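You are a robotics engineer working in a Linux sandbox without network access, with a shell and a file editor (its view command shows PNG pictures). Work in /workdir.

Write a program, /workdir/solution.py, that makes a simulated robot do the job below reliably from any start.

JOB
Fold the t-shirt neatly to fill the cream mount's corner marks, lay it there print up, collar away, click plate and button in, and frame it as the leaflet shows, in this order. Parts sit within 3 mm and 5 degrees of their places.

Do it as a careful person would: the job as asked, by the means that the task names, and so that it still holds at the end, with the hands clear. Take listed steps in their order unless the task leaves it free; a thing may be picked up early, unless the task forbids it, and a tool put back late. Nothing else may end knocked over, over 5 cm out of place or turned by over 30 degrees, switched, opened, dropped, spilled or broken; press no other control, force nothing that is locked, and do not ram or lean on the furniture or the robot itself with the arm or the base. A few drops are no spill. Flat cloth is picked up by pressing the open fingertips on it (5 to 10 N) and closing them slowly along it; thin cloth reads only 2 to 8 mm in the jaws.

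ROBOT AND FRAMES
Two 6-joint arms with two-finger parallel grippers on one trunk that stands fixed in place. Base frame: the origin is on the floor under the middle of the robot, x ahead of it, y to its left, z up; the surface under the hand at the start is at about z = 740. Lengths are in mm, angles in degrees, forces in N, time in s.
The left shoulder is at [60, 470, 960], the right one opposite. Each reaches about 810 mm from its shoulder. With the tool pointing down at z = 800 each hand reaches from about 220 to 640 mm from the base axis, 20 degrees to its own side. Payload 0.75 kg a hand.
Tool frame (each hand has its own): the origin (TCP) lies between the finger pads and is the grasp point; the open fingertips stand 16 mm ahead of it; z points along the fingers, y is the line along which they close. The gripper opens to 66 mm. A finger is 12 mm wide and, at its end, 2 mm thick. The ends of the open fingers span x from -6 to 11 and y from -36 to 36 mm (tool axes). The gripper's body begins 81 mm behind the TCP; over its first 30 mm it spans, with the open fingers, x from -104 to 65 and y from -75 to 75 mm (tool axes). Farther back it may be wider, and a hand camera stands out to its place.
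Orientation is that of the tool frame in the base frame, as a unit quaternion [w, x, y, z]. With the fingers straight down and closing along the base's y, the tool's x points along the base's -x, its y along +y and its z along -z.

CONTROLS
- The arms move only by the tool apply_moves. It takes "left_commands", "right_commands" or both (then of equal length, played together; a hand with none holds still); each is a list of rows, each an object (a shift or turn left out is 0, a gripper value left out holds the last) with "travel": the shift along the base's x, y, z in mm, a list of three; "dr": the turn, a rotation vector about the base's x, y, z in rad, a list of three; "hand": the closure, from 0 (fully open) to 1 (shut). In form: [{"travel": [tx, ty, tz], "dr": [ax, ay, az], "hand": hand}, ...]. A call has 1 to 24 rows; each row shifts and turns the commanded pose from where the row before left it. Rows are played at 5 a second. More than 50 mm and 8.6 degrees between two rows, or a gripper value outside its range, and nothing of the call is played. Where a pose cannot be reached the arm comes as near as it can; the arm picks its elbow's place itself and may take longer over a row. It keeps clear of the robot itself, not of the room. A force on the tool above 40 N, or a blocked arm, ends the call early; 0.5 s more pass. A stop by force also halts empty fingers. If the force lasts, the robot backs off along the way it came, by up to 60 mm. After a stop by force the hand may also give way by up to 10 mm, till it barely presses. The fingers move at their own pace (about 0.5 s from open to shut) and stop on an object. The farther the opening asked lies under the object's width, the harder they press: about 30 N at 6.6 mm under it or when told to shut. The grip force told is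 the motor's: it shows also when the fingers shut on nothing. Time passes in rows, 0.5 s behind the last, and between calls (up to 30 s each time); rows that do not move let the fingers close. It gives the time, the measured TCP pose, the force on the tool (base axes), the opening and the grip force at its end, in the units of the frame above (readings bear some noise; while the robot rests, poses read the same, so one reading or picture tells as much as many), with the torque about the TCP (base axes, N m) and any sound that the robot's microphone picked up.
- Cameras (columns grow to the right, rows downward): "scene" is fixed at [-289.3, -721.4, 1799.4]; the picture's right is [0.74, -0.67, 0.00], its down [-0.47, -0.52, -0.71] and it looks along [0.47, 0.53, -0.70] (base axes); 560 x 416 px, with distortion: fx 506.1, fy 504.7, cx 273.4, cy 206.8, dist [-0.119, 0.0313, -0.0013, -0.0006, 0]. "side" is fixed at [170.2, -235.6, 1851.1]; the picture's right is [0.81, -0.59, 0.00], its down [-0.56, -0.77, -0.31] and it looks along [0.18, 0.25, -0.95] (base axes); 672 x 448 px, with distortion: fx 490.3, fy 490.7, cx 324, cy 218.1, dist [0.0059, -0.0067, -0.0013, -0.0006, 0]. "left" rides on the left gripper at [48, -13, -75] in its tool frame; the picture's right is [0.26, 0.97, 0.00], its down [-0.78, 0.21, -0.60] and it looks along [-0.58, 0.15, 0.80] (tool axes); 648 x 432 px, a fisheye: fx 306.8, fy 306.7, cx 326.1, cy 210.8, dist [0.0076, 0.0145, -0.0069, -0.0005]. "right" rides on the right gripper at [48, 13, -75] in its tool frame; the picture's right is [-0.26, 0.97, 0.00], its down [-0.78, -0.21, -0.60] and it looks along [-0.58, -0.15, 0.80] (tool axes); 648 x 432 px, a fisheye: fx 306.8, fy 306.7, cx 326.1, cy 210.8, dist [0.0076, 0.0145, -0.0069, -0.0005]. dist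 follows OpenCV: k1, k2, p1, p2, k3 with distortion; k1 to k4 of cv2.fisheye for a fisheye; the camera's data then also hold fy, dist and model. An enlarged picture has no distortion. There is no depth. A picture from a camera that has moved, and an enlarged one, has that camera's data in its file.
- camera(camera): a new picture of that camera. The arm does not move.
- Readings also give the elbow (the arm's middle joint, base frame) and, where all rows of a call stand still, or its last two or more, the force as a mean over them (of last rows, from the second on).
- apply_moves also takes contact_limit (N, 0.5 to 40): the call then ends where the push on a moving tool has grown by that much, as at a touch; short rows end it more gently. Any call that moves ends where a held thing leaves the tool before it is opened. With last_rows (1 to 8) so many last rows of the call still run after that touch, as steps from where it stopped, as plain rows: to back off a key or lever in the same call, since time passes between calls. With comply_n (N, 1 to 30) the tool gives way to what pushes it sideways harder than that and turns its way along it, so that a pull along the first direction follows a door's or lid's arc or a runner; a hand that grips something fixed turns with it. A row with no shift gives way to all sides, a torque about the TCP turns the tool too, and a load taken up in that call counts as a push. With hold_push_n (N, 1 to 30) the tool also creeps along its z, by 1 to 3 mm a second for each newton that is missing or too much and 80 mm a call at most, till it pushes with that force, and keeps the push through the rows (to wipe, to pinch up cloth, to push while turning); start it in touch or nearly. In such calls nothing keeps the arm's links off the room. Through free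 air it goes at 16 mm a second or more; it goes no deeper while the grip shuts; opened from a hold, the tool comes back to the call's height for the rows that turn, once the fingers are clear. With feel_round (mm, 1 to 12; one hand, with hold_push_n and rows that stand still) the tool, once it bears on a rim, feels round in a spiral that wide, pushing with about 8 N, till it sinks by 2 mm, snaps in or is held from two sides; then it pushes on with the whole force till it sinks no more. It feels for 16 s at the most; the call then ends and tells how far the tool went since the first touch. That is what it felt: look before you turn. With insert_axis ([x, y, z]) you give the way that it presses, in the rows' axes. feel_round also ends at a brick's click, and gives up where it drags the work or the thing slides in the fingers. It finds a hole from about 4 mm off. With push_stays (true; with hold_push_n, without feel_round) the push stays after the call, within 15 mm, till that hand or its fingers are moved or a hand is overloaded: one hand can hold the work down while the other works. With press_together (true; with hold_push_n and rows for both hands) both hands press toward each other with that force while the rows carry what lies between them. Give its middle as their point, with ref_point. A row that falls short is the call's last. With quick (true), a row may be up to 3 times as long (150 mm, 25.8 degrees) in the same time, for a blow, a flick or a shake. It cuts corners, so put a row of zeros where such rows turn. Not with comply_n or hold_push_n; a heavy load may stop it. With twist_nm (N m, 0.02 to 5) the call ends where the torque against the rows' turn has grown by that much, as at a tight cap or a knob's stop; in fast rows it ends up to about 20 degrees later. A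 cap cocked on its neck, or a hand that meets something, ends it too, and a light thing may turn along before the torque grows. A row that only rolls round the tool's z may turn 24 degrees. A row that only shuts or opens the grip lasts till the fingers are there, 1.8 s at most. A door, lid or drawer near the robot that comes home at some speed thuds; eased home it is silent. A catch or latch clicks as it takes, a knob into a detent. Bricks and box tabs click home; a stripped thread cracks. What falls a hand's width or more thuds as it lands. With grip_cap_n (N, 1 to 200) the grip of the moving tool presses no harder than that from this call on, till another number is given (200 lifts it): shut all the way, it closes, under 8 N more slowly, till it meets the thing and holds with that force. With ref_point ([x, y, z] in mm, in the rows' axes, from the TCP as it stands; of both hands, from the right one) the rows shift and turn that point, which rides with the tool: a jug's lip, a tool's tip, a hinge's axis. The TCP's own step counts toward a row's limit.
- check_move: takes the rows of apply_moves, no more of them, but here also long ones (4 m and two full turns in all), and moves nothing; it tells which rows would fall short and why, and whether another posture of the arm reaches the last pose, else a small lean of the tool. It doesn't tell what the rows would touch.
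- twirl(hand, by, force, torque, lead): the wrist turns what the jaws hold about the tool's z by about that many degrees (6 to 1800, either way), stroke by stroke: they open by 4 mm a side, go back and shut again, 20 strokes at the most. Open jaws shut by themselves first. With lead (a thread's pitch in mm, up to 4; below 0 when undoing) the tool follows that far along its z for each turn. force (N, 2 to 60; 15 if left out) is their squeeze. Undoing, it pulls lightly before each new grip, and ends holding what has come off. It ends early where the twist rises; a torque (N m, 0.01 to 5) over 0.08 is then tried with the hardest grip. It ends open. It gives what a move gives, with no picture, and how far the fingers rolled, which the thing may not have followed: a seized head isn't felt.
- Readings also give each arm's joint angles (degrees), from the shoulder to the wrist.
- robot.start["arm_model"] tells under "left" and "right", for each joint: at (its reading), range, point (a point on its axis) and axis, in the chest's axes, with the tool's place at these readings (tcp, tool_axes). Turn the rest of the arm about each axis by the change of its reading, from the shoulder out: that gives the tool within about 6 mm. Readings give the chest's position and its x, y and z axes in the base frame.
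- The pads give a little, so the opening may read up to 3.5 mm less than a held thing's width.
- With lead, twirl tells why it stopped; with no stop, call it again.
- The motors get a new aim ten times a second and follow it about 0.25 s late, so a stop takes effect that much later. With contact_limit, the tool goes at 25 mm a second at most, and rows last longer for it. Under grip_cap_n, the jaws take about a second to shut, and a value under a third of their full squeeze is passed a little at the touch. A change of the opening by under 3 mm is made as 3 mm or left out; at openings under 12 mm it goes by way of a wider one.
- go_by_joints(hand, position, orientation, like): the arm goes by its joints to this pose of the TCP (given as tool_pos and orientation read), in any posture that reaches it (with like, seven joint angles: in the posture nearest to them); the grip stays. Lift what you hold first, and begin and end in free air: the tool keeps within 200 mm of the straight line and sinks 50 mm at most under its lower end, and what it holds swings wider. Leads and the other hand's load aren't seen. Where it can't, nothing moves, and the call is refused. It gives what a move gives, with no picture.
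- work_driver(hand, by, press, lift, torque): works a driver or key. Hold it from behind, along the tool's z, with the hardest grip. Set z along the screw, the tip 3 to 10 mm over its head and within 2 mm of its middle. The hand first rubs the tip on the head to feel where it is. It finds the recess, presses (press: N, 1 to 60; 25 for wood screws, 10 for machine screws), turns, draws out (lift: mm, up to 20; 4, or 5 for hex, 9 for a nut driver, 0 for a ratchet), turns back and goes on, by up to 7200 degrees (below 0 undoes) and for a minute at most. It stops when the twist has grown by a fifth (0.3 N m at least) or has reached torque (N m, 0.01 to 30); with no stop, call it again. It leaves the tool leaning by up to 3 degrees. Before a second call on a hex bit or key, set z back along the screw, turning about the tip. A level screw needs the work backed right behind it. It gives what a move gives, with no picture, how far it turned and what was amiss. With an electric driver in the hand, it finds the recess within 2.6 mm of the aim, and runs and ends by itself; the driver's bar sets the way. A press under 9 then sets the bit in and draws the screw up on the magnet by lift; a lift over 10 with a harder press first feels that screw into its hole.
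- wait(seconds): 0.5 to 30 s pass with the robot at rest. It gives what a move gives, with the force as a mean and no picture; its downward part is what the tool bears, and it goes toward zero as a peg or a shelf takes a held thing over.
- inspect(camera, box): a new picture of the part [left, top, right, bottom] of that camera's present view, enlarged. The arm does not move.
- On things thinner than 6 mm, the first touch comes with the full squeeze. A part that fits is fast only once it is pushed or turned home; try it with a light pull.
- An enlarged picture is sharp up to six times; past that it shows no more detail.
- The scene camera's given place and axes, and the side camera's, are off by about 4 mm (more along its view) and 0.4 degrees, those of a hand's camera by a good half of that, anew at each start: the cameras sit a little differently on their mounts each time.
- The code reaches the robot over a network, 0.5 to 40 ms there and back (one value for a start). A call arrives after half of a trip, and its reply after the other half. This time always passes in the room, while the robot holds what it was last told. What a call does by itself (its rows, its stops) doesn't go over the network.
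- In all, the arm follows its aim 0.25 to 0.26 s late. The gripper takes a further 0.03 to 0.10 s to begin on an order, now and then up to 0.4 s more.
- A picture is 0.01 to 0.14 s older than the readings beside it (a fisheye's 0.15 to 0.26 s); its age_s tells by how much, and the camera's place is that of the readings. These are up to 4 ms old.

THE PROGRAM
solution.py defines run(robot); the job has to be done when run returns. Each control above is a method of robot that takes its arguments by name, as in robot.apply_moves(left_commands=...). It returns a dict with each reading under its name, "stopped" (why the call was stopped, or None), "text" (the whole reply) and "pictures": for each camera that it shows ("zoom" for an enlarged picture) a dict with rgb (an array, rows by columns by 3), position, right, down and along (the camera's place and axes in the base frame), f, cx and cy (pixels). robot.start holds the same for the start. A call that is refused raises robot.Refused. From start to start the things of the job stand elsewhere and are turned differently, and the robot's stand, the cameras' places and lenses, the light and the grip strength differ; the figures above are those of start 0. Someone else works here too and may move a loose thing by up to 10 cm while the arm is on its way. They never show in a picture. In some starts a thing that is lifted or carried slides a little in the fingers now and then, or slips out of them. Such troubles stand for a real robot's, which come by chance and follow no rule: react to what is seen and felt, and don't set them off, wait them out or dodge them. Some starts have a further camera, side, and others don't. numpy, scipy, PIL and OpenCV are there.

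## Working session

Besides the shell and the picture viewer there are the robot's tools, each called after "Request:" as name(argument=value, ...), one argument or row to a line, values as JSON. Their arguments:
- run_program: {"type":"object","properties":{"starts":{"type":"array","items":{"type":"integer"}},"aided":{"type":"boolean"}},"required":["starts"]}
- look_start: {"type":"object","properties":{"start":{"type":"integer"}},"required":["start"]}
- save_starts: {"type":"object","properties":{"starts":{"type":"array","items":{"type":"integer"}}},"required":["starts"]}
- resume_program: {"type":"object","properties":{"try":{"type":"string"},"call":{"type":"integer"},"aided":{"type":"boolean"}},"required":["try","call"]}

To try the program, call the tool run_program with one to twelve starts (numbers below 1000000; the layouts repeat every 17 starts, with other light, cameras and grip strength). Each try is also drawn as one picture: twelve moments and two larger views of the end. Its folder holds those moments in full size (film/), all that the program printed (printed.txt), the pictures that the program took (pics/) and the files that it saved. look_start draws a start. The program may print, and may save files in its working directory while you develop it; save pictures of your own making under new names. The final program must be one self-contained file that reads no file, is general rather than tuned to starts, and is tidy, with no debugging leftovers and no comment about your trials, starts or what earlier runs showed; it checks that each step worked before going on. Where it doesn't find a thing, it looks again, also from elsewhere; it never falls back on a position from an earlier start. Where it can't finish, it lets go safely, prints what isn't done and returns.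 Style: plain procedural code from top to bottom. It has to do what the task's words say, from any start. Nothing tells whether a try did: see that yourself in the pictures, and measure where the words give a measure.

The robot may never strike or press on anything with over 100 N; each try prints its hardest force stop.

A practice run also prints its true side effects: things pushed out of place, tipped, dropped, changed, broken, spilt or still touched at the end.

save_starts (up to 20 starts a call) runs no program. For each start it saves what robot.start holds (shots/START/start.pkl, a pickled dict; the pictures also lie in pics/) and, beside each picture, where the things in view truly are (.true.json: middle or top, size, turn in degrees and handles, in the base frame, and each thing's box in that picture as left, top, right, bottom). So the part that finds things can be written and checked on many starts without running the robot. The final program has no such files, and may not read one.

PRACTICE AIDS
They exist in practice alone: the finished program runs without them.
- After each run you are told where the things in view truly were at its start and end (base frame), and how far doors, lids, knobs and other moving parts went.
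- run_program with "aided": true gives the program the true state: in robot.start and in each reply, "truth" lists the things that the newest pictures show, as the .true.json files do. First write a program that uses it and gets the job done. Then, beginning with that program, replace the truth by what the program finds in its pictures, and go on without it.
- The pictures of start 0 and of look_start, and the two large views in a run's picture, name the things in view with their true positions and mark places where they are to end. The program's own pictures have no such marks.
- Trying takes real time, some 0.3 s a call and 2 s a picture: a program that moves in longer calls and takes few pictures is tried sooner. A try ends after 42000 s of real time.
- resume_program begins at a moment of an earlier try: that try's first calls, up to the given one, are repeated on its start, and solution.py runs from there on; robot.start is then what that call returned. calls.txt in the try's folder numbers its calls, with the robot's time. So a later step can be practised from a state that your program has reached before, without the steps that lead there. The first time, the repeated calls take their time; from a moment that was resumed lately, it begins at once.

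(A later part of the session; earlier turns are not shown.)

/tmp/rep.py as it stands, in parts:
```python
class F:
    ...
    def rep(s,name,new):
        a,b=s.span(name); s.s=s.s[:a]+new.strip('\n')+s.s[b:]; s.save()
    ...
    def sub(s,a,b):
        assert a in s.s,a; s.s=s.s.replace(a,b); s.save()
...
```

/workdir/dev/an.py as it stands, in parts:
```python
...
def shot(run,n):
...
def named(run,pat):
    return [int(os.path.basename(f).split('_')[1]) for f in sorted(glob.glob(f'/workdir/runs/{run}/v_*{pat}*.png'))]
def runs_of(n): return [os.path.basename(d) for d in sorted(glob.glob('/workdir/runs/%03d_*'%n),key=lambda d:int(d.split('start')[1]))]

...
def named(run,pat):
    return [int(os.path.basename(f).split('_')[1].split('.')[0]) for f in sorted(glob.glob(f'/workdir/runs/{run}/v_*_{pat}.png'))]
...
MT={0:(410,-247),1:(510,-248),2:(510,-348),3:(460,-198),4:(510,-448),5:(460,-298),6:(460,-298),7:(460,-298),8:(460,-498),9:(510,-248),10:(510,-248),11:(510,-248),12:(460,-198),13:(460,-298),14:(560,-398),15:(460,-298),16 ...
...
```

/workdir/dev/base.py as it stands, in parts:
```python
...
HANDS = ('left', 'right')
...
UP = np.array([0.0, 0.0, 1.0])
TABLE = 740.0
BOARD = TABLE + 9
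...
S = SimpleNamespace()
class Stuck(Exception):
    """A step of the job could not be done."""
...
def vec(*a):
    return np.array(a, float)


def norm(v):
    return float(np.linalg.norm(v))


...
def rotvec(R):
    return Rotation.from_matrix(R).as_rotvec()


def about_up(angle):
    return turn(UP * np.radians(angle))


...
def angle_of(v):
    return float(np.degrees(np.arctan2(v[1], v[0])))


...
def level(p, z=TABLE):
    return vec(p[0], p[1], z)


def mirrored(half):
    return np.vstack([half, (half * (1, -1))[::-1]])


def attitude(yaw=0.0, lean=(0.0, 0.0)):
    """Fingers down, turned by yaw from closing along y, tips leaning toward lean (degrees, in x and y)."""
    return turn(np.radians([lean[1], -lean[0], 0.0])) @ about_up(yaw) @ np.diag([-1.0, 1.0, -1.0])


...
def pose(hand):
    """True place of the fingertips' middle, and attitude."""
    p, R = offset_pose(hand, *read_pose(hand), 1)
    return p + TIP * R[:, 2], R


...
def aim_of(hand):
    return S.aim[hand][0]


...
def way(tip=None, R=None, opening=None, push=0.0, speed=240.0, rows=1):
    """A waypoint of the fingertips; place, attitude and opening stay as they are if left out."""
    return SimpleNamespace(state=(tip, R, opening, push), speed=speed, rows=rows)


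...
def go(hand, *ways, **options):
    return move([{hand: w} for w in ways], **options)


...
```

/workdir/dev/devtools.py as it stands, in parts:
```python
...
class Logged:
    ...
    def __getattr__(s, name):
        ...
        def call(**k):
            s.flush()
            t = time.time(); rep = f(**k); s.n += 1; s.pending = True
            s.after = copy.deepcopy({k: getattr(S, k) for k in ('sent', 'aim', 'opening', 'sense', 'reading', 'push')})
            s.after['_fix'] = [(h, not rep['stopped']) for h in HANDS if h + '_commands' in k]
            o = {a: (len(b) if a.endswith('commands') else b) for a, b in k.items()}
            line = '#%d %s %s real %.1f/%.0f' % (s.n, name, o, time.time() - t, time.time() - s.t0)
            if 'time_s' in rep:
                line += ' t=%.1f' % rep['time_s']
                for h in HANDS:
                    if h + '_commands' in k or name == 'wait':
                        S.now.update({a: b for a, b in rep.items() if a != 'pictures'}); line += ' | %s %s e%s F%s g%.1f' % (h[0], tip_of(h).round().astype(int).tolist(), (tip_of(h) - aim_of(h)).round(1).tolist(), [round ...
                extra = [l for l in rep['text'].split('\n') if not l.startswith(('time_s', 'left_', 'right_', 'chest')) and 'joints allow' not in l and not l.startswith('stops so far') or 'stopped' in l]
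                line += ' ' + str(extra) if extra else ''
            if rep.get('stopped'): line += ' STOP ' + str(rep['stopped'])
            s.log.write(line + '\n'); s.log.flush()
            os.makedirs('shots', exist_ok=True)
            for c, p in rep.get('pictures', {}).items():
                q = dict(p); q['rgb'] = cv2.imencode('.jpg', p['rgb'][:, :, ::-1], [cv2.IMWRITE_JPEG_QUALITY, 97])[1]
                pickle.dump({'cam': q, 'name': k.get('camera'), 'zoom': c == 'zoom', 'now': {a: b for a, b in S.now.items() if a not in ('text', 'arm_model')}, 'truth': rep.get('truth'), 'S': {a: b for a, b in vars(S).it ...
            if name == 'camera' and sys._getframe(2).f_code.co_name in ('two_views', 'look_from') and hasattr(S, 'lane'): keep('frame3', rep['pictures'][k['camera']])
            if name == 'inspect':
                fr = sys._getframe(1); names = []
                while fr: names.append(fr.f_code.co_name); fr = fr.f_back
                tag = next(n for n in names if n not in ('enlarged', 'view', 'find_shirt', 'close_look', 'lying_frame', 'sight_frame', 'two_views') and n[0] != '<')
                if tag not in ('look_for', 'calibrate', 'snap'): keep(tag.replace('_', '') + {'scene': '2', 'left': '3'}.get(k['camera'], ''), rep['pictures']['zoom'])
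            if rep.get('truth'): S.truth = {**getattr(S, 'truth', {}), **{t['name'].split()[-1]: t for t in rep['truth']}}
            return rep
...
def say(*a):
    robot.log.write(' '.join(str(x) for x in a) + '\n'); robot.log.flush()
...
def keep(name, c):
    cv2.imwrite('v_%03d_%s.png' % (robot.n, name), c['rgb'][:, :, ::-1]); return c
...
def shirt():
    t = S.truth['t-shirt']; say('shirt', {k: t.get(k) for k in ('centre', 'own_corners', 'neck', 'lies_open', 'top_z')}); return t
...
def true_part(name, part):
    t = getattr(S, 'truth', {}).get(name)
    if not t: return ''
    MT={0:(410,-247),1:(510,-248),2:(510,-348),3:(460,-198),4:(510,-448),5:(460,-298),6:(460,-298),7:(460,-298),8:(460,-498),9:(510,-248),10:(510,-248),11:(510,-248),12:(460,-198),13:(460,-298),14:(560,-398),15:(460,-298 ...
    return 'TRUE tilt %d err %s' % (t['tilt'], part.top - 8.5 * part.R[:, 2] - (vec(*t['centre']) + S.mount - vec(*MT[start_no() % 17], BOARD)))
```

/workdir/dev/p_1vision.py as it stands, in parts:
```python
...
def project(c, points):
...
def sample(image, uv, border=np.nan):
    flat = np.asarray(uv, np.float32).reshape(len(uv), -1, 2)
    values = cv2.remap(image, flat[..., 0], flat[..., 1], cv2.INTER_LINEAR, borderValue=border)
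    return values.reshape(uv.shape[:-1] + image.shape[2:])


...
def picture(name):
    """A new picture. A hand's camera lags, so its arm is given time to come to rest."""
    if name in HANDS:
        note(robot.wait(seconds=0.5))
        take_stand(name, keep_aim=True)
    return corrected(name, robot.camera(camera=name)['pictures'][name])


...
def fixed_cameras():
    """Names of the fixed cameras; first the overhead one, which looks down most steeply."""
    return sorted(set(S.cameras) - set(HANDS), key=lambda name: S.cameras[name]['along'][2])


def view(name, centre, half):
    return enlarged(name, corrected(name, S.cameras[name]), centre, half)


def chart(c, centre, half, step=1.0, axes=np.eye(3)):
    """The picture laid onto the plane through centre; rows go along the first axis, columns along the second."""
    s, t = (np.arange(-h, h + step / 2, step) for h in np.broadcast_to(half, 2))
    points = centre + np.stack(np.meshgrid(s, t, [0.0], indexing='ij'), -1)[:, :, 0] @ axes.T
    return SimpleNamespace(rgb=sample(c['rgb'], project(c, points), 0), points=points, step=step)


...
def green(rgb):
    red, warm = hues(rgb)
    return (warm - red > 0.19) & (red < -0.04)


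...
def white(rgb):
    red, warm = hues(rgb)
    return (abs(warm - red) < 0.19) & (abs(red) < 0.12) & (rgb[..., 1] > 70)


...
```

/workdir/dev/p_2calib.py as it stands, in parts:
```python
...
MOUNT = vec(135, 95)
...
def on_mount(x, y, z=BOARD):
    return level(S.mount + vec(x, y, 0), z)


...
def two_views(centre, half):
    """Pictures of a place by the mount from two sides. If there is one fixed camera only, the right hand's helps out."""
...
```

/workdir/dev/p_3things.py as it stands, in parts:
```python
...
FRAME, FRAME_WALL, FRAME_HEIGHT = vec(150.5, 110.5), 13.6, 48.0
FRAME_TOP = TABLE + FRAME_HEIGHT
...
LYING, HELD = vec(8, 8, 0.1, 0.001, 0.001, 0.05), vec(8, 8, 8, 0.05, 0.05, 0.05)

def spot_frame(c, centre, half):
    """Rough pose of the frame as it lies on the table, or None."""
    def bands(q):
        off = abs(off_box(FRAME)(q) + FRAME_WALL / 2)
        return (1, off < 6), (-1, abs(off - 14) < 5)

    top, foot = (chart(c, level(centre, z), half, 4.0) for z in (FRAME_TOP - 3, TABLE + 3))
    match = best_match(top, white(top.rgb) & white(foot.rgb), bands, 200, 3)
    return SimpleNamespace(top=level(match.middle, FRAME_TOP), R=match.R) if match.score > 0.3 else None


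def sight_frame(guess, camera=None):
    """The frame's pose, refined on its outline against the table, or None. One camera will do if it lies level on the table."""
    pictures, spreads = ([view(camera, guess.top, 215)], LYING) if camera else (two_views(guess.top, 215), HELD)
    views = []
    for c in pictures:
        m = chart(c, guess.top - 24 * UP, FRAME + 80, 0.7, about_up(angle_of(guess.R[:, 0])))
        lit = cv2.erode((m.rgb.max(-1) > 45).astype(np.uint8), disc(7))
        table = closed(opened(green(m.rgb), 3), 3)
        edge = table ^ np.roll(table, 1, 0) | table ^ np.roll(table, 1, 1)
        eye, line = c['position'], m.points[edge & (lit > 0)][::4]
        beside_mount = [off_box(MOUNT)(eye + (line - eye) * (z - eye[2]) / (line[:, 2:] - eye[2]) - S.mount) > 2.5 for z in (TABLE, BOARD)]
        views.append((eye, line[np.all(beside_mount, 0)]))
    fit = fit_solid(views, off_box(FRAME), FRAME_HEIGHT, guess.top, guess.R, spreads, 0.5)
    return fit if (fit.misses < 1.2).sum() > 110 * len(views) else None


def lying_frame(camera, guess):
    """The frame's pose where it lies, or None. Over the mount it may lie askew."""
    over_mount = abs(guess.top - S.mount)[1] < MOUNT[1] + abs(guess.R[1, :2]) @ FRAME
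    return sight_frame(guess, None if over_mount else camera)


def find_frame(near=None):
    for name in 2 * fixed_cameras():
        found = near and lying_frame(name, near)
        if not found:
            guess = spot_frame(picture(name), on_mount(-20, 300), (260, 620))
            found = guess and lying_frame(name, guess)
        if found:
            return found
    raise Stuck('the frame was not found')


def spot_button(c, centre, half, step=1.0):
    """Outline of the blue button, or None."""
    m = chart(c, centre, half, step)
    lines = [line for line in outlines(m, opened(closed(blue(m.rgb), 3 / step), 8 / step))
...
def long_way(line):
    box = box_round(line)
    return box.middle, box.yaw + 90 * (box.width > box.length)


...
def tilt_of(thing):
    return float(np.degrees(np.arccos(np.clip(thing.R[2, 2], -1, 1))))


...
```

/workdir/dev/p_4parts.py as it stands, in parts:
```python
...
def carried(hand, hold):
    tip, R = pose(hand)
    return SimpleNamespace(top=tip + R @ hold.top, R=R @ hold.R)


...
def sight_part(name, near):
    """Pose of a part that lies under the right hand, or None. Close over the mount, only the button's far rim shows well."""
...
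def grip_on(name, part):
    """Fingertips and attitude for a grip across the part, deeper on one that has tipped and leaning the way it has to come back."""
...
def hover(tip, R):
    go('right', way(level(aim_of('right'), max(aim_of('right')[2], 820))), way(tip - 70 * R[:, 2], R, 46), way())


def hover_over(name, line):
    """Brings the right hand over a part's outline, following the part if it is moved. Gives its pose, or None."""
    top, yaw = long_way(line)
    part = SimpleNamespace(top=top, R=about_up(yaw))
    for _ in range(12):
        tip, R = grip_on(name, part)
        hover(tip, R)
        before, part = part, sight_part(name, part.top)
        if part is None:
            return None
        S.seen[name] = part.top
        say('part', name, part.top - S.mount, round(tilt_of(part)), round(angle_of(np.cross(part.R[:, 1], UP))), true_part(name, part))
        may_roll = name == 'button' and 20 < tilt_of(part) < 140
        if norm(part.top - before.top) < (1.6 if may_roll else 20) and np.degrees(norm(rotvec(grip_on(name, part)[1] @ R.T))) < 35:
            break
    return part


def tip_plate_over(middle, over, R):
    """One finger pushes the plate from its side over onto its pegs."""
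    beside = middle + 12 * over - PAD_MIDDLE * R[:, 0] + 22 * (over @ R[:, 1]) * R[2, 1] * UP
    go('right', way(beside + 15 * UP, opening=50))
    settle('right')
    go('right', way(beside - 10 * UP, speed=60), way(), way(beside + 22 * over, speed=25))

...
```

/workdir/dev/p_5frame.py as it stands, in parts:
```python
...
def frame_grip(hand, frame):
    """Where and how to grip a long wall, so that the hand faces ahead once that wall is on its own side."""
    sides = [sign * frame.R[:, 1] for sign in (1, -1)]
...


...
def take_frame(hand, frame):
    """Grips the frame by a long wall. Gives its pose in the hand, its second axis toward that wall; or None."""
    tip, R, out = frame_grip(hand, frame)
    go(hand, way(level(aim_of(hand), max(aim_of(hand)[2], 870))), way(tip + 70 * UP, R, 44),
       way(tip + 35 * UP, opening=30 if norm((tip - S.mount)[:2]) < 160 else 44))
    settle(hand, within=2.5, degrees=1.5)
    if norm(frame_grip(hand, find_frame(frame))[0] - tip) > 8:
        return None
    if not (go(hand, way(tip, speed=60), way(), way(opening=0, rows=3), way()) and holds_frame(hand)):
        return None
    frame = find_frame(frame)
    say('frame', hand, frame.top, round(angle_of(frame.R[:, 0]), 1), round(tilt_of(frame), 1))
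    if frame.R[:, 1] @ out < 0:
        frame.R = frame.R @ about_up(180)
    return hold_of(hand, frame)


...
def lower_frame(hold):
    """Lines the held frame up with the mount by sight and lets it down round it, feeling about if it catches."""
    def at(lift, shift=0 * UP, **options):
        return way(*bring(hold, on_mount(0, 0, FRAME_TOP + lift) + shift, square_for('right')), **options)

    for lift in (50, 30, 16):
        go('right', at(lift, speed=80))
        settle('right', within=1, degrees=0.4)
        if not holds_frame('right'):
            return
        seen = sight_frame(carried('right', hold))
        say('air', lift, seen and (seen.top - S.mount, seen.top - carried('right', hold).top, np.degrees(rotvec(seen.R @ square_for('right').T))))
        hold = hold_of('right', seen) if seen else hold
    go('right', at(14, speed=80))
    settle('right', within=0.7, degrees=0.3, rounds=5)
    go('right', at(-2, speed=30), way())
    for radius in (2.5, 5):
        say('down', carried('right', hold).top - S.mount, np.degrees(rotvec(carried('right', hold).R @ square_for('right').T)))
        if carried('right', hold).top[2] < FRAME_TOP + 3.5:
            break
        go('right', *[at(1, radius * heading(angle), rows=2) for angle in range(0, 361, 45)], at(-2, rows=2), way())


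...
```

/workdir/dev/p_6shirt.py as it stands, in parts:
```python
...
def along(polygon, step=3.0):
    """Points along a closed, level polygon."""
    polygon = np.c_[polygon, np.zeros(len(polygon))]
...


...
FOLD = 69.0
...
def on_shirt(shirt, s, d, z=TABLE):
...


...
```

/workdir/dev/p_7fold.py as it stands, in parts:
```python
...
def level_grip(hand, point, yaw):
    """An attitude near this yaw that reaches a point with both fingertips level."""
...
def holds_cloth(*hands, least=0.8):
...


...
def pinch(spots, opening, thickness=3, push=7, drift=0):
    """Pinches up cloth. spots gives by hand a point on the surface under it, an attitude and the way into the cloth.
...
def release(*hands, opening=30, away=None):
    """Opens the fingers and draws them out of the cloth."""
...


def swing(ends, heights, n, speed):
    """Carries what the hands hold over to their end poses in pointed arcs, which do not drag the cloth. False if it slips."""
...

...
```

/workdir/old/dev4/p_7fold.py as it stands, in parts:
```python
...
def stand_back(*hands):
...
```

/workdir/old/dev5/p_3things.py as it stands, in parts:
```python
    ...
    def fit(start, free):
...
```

View /tmp/m.png

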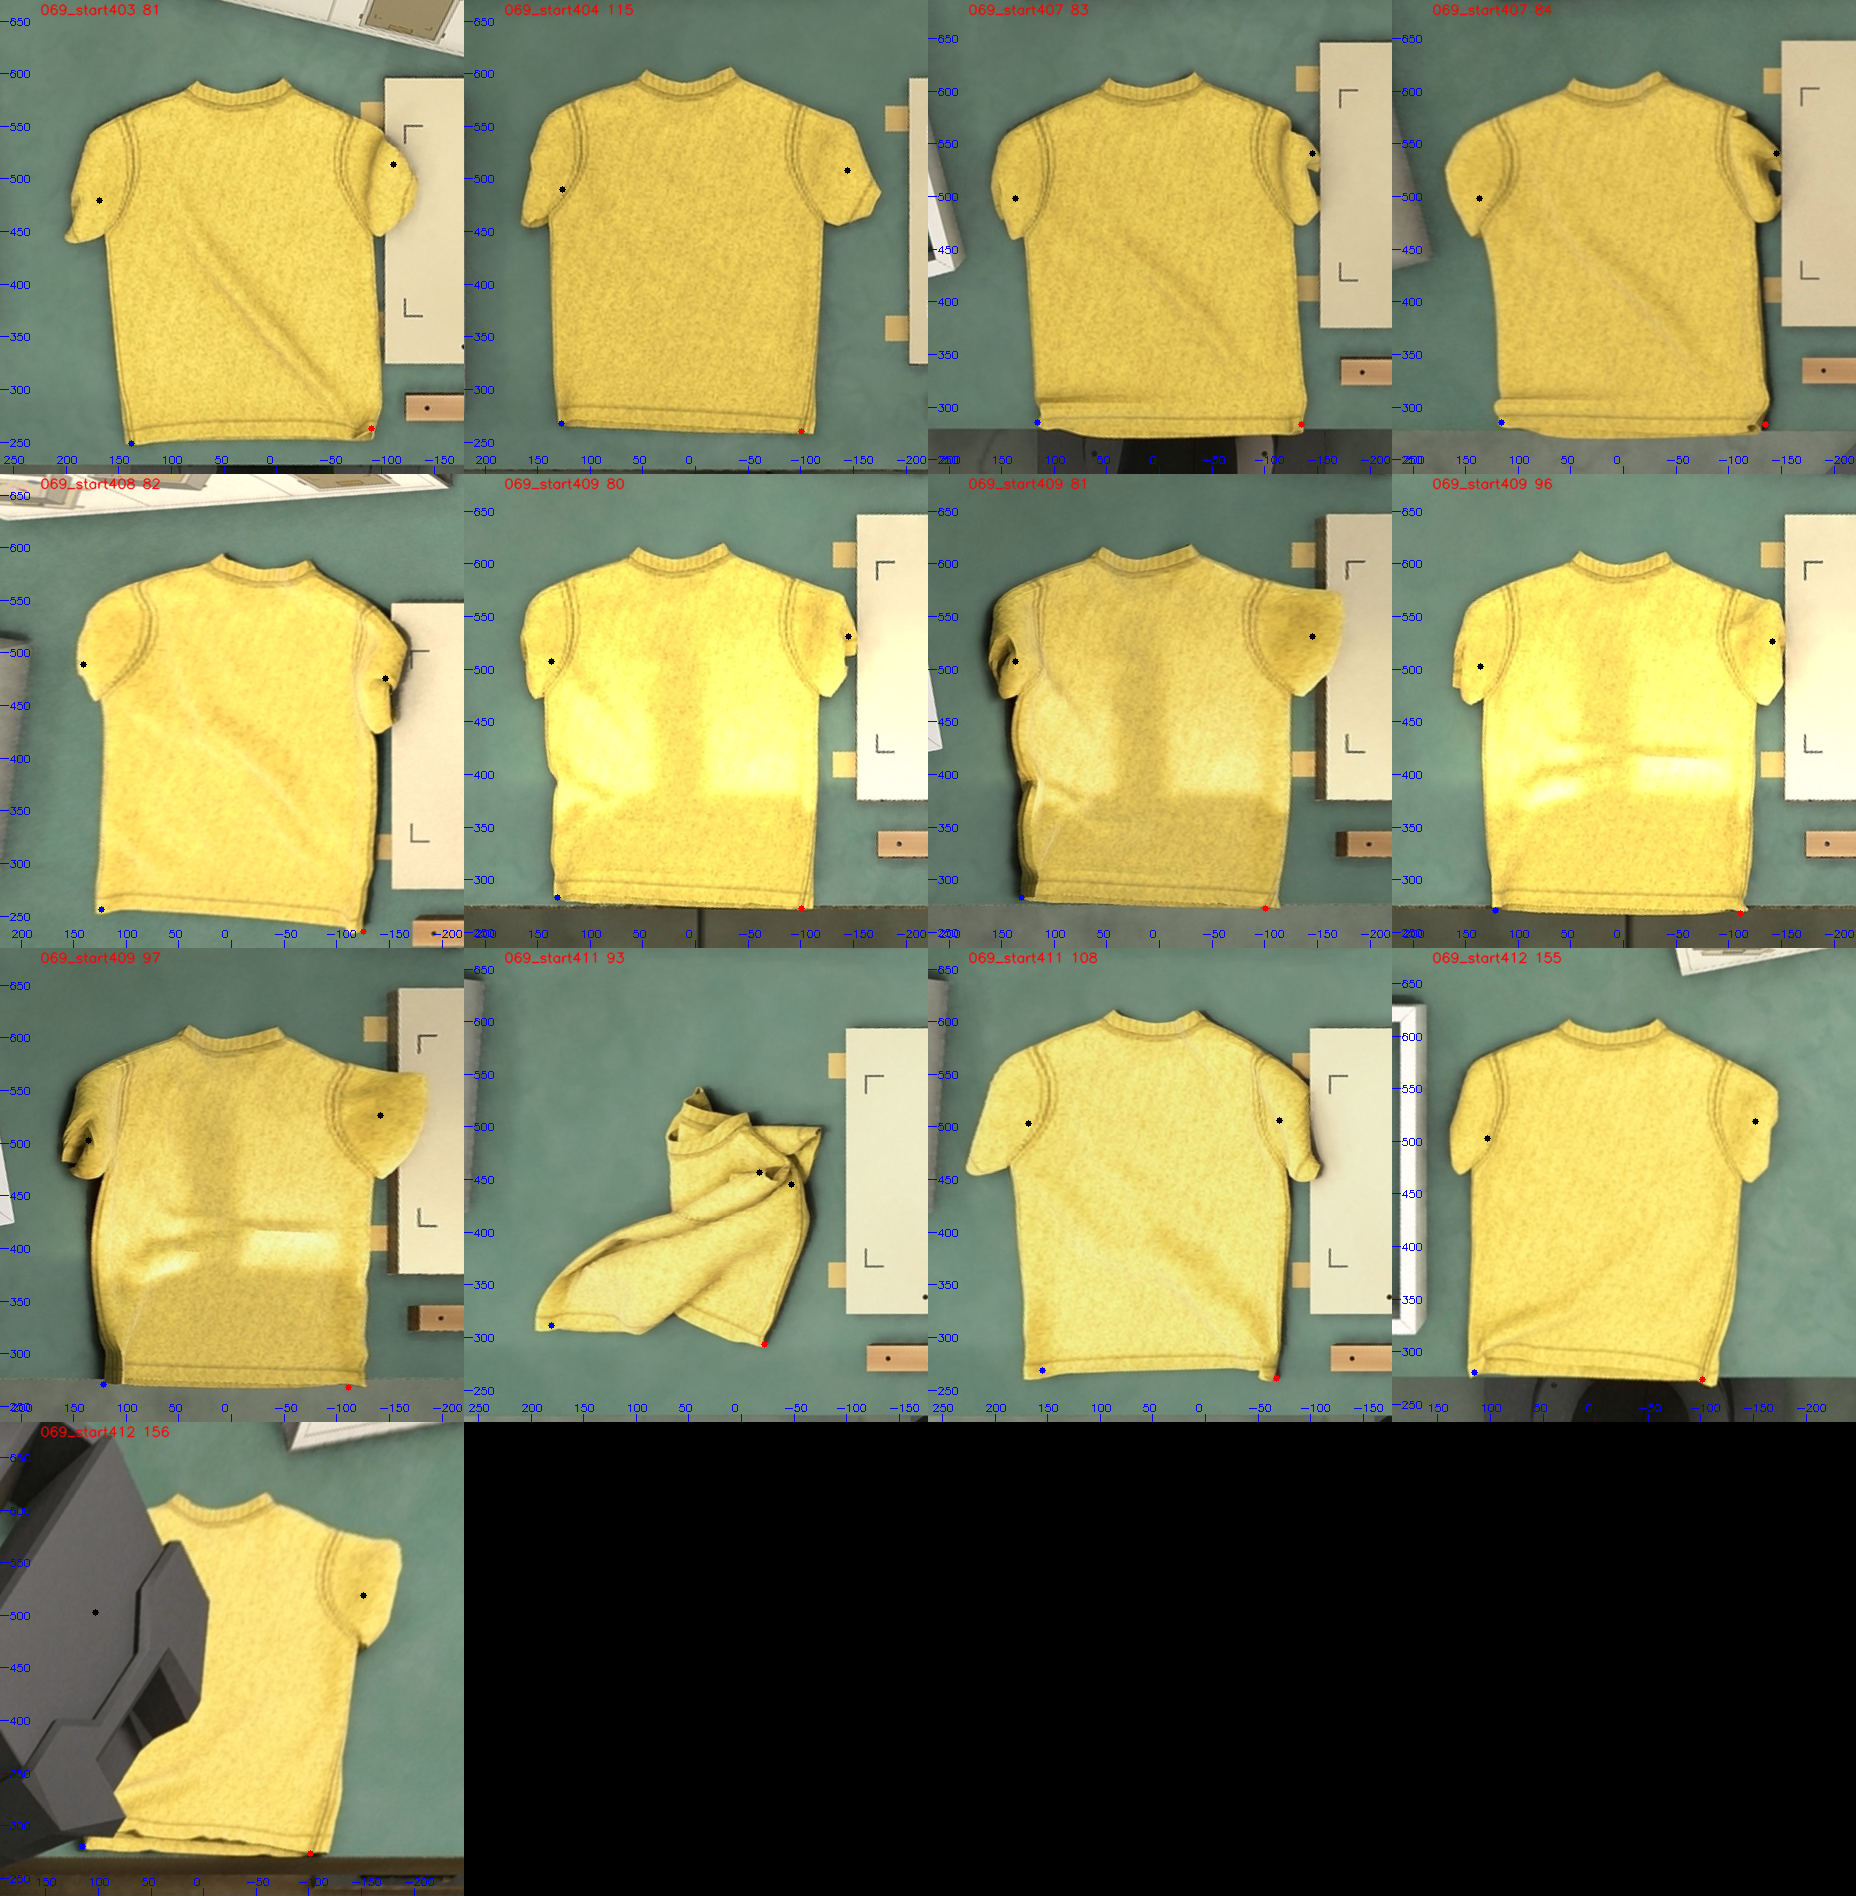

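```bash
cd /workdir && python3 - <<'EOF'
exec(open('/workdir/tools/rep.py').read())
f=F('p_7fold.py')
f.rep('fold_in','''def draw_crease(hand, shirt, side):
    """A curled sleeve has slack: carries it farther in by as much as the hand's camera shows the crease too far out."""
    s = (aim_of(hand) - shirt.origin) @ shirt.R[:, 0]
    c = picture(hand)
    m = chart(c, on_shirt(shirt, s - 25, side * 75, TABLE + 6), (25, 30), 1.0, shirt.R)
    excess = 105 - 60 * green(m.rgb).mean() - FOLD
    say('crease', hand, round(excess, 1), keep('crease', c) and '')
    if excess > 2:
        go(hand, way(aim_of(hand) - side * min(2 * excess, 28) * shirt.R[:, 1], speed=60), way())


def fold_in(shirt, side, grips, crease):
    """Folds one side of the shirt in. grips tells by hand how far from the hem and from the middle it is taken."""
    yaw, inward = angle_of(shirt.R[:, 0]), -side * shirt.R[:, 1]
    spots, ends, heights = {}, {}, {}
    for h, (s, d) in grips.items():
        point = on_shirt(shirt, s, side * d)
        R = level_grip(h, point, yaw - side * 15 * (s > 100))
        spots[h], heights[h] = (point, R, inward), 0.85 * (d - crease)
        ends[h] = (on_shirt(shirt, s + 4 * (s > 100), side * (2 * crease - d), TABLE + 18), R)
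    pinch(spots, 24)
    holders = [h for h in grips if holds_cloth(h)]
    if holders and swing({h: ends[h] for h in holders}, heights, 6, 140):
        for h in holders:
            if grips[h][0] > 200:
                draw_crease(h, shirt, side)
    release(*grips, opening=22, away={h: 6 * inward for h in grips})
    stand_back(*grips)
''')
f=F('p_4parts.py')
f.rep('hover_over','''def hover_over(name, line):
    """Brings the right hand over a part's outline, following the part if it moves. Gives its pose, or None.

    A tipped button may roll: it is waited for, or if it creeps on steadily, met on its way.
    """
    top, yaw = long_way(line)
    part, steps = SimpleNamespace(top=top, R=about_up(yaw)), []
    for _ in range(12):
        tip, R = grip_on(name, part)
        hover(tip, R)
        before, part = part, sight_part(name, part.top)
        if part is None:
            return None
        S.seen[name] = part.top
        steps.append(level(part.top - before.top, 0))
        say('part', name, part.top - S.mount, round(tilt_of(part)), round(angle_of(np.cross(part.R[:, 1], UP))), true_part(name, part))
        if np.degrees(norm(rotvec(grip_on(name, part)[1] @ R.T))) > 35:
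            continue
        if norm(steps[-1]) < (1.6 if name == 'button' and 20 < tilt_of(part) < 140 else 20):
            break
        if len(steps) > 2 and norm(steps[-1]) < 7 and norm(steps[-1] - steps[-2]) < 1.6:
            return SimpleNamespace(top=part.top + 2.5 * steps[-1], R=part.R)
    return part
''')
f=F('p_3things.py')
f.sub('''def sight_frame(guess, camera=None):
    """The frame's pose, refined on its outline against the table, or None. One camera will do if it lies level on the table."""
    pictures, spreads = ([view(camera, guess.top, 215)], LYING) if camera else (two_views(guess.top, 215), HELD)
''','''def sight_frame(guess, pictures):
    """The frame's pose, refined on its outline against the table, or None. With one picture only, it is taken to lie level."""
''')
f.sub("guess.top, guess.R, spreads, 0.5)","guess.top, guess.R, HELD if len(views) > 1 else LYING, 0.5)")
f.rep('lying_frame','''def frame_near(guess):
    """The frame's pose if it lies about as guessed, or None. Over the mount it may lie askew."""
    if abs(guess.top - S.mount)[1] < MOUNT[1] + abs(guess.R[1, :2]) @ FRAME:
        return sight_frame(guess, two_views(guess.top, 215))
    return next(filter(None, (sight_frame(guess, [view(name, guess.top, 215)]) for name in fixed_cameras())), None)


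def locate_frame(near=None):
    """The frame's pose as the fixed cameras show it, or None."""
    found = near and frame_near(near)
    for name in [] if found else fixed_cameras():
        guess = spot_frame(picture(name))
        found = guess and frame_near(guess)
        if found:
            break
    return found
''')
f.rep('find_frame','''def find_frame(near=None):
    """The frame's pose. If the fixed cameras do not show it, the left hand's looks too."""
    found = locate_frame(near)
    for y in (420, 620):
        if not found:
            go('left', way(on_mount(-170, y, 1100), attitude(-20), 66), way())
            c = picture('left')
            stand_back(*HANDS)
            guess = spot_frame(c)
            found = guess and sight_frame(guess, [c]) or locate_frame()
    if not found:
        raise Stuck('the frame was not found')
    return found
''')
f.sub("def spot_frame(c, centre, half):","def spot_frame(c):")
f.sub("chart(c, level(centre, z), half, 4.0)","chart(c, on_mount(-20, 300, z), (260, 620), 4.0)")
f=F('p_5frame.py')
f.sub('''    if norm(frame_grip(hand, find_frame(frame))[0] - tip) > 8:
''','''    if norm(frame_grip(hand, locate_frame(frame) or frame)[0] - tip) > 8:
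''')
f.sub("    frame = find_frame(frame)\n","    frame = locate_frame(frame) or frame\n")
f.sub("seen = sight_frame(carried('right', hold))","seen = sight_frame(carried('right', hold), two_views(on_mount(0, 0, FRAME_TOP + lift), 215))")
f=F('devtools.py')
f.sub("'lying_frame', 'sight_frame'","'frame_near', 'locate_frame', 'sight_frame'")
EOF
cat > /tmp/b.py <<'EOF'
exec(open('/workdir/dev/an.py').read())
def ring(c,fit):
    pts=fit.top+along(mirrored(vec([-1,1],[1,1]))*(FRAME-FRAME_WALL/2),6)@fit.R.T
    rgb=sample(c['rgb'],project(c,pts)[:,None],0)
    return white(rgb).mean()
run='069_start414'
c=shot(run,24); g=spot_frame(c); c=shot(run,25); f=sight_frame(g,[c]); print(f.top,angle_of(f.R[:,0]),(f.misses<1.2).sum(),ring(c,f))
c=shot(run,27); f2=sight_frame(f,[c]); print(f2.top,angle_of(f2.R[:,0]),(f2.misses<1.2).sum(),ring(c,f2))
out=[]
for run in runs_of(69)+runs_of(60):
    for n in named(run,'findframe')[:6]:
        c=shot(run,n); t=[t for t in c['_truth'] or [] if 'frame' in t['name']]
        if not t: continue
        yaw=[v for a,v in t[0].items() if 'turn' in a][0]
        off=S.mount-vec(*MT[int(run[9:])%17],BOARD)
        g=SimpleNamespace(top=level(vec(*t[0]['centre'])+off,FRAME_TOP),R=about_up(yaw+90)); f=sight_frame(g,[c])
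        out.append((round(ring(c,g),2),f and int((f.misses<1.2).sum()),run[9:],n))
print(sorted(out,key=lambda o:o[0])[:12]); print(sorted(out,key=lambda o:o[1] or 0)[:12]); print(len(out))
EOF
python3 /tmp/b.py
```

```text
[409.1 306.3 788. ] -83.78407438120641 217 1.0
[409.4 303.6 788. ] -84.64382066338622 120 0.42771084337349397Traceback (most recent call last):
  File "/tmp/b.py", line 14, in <module>
    yaw=[v for a,v in t[0].items() if 'turn' in a][0]
        ~~~~~~~~~~~~~~~~~~~~~~~~~~~~~~~~~~~~~~~~~~^^^
IndexError: list index out of range
```

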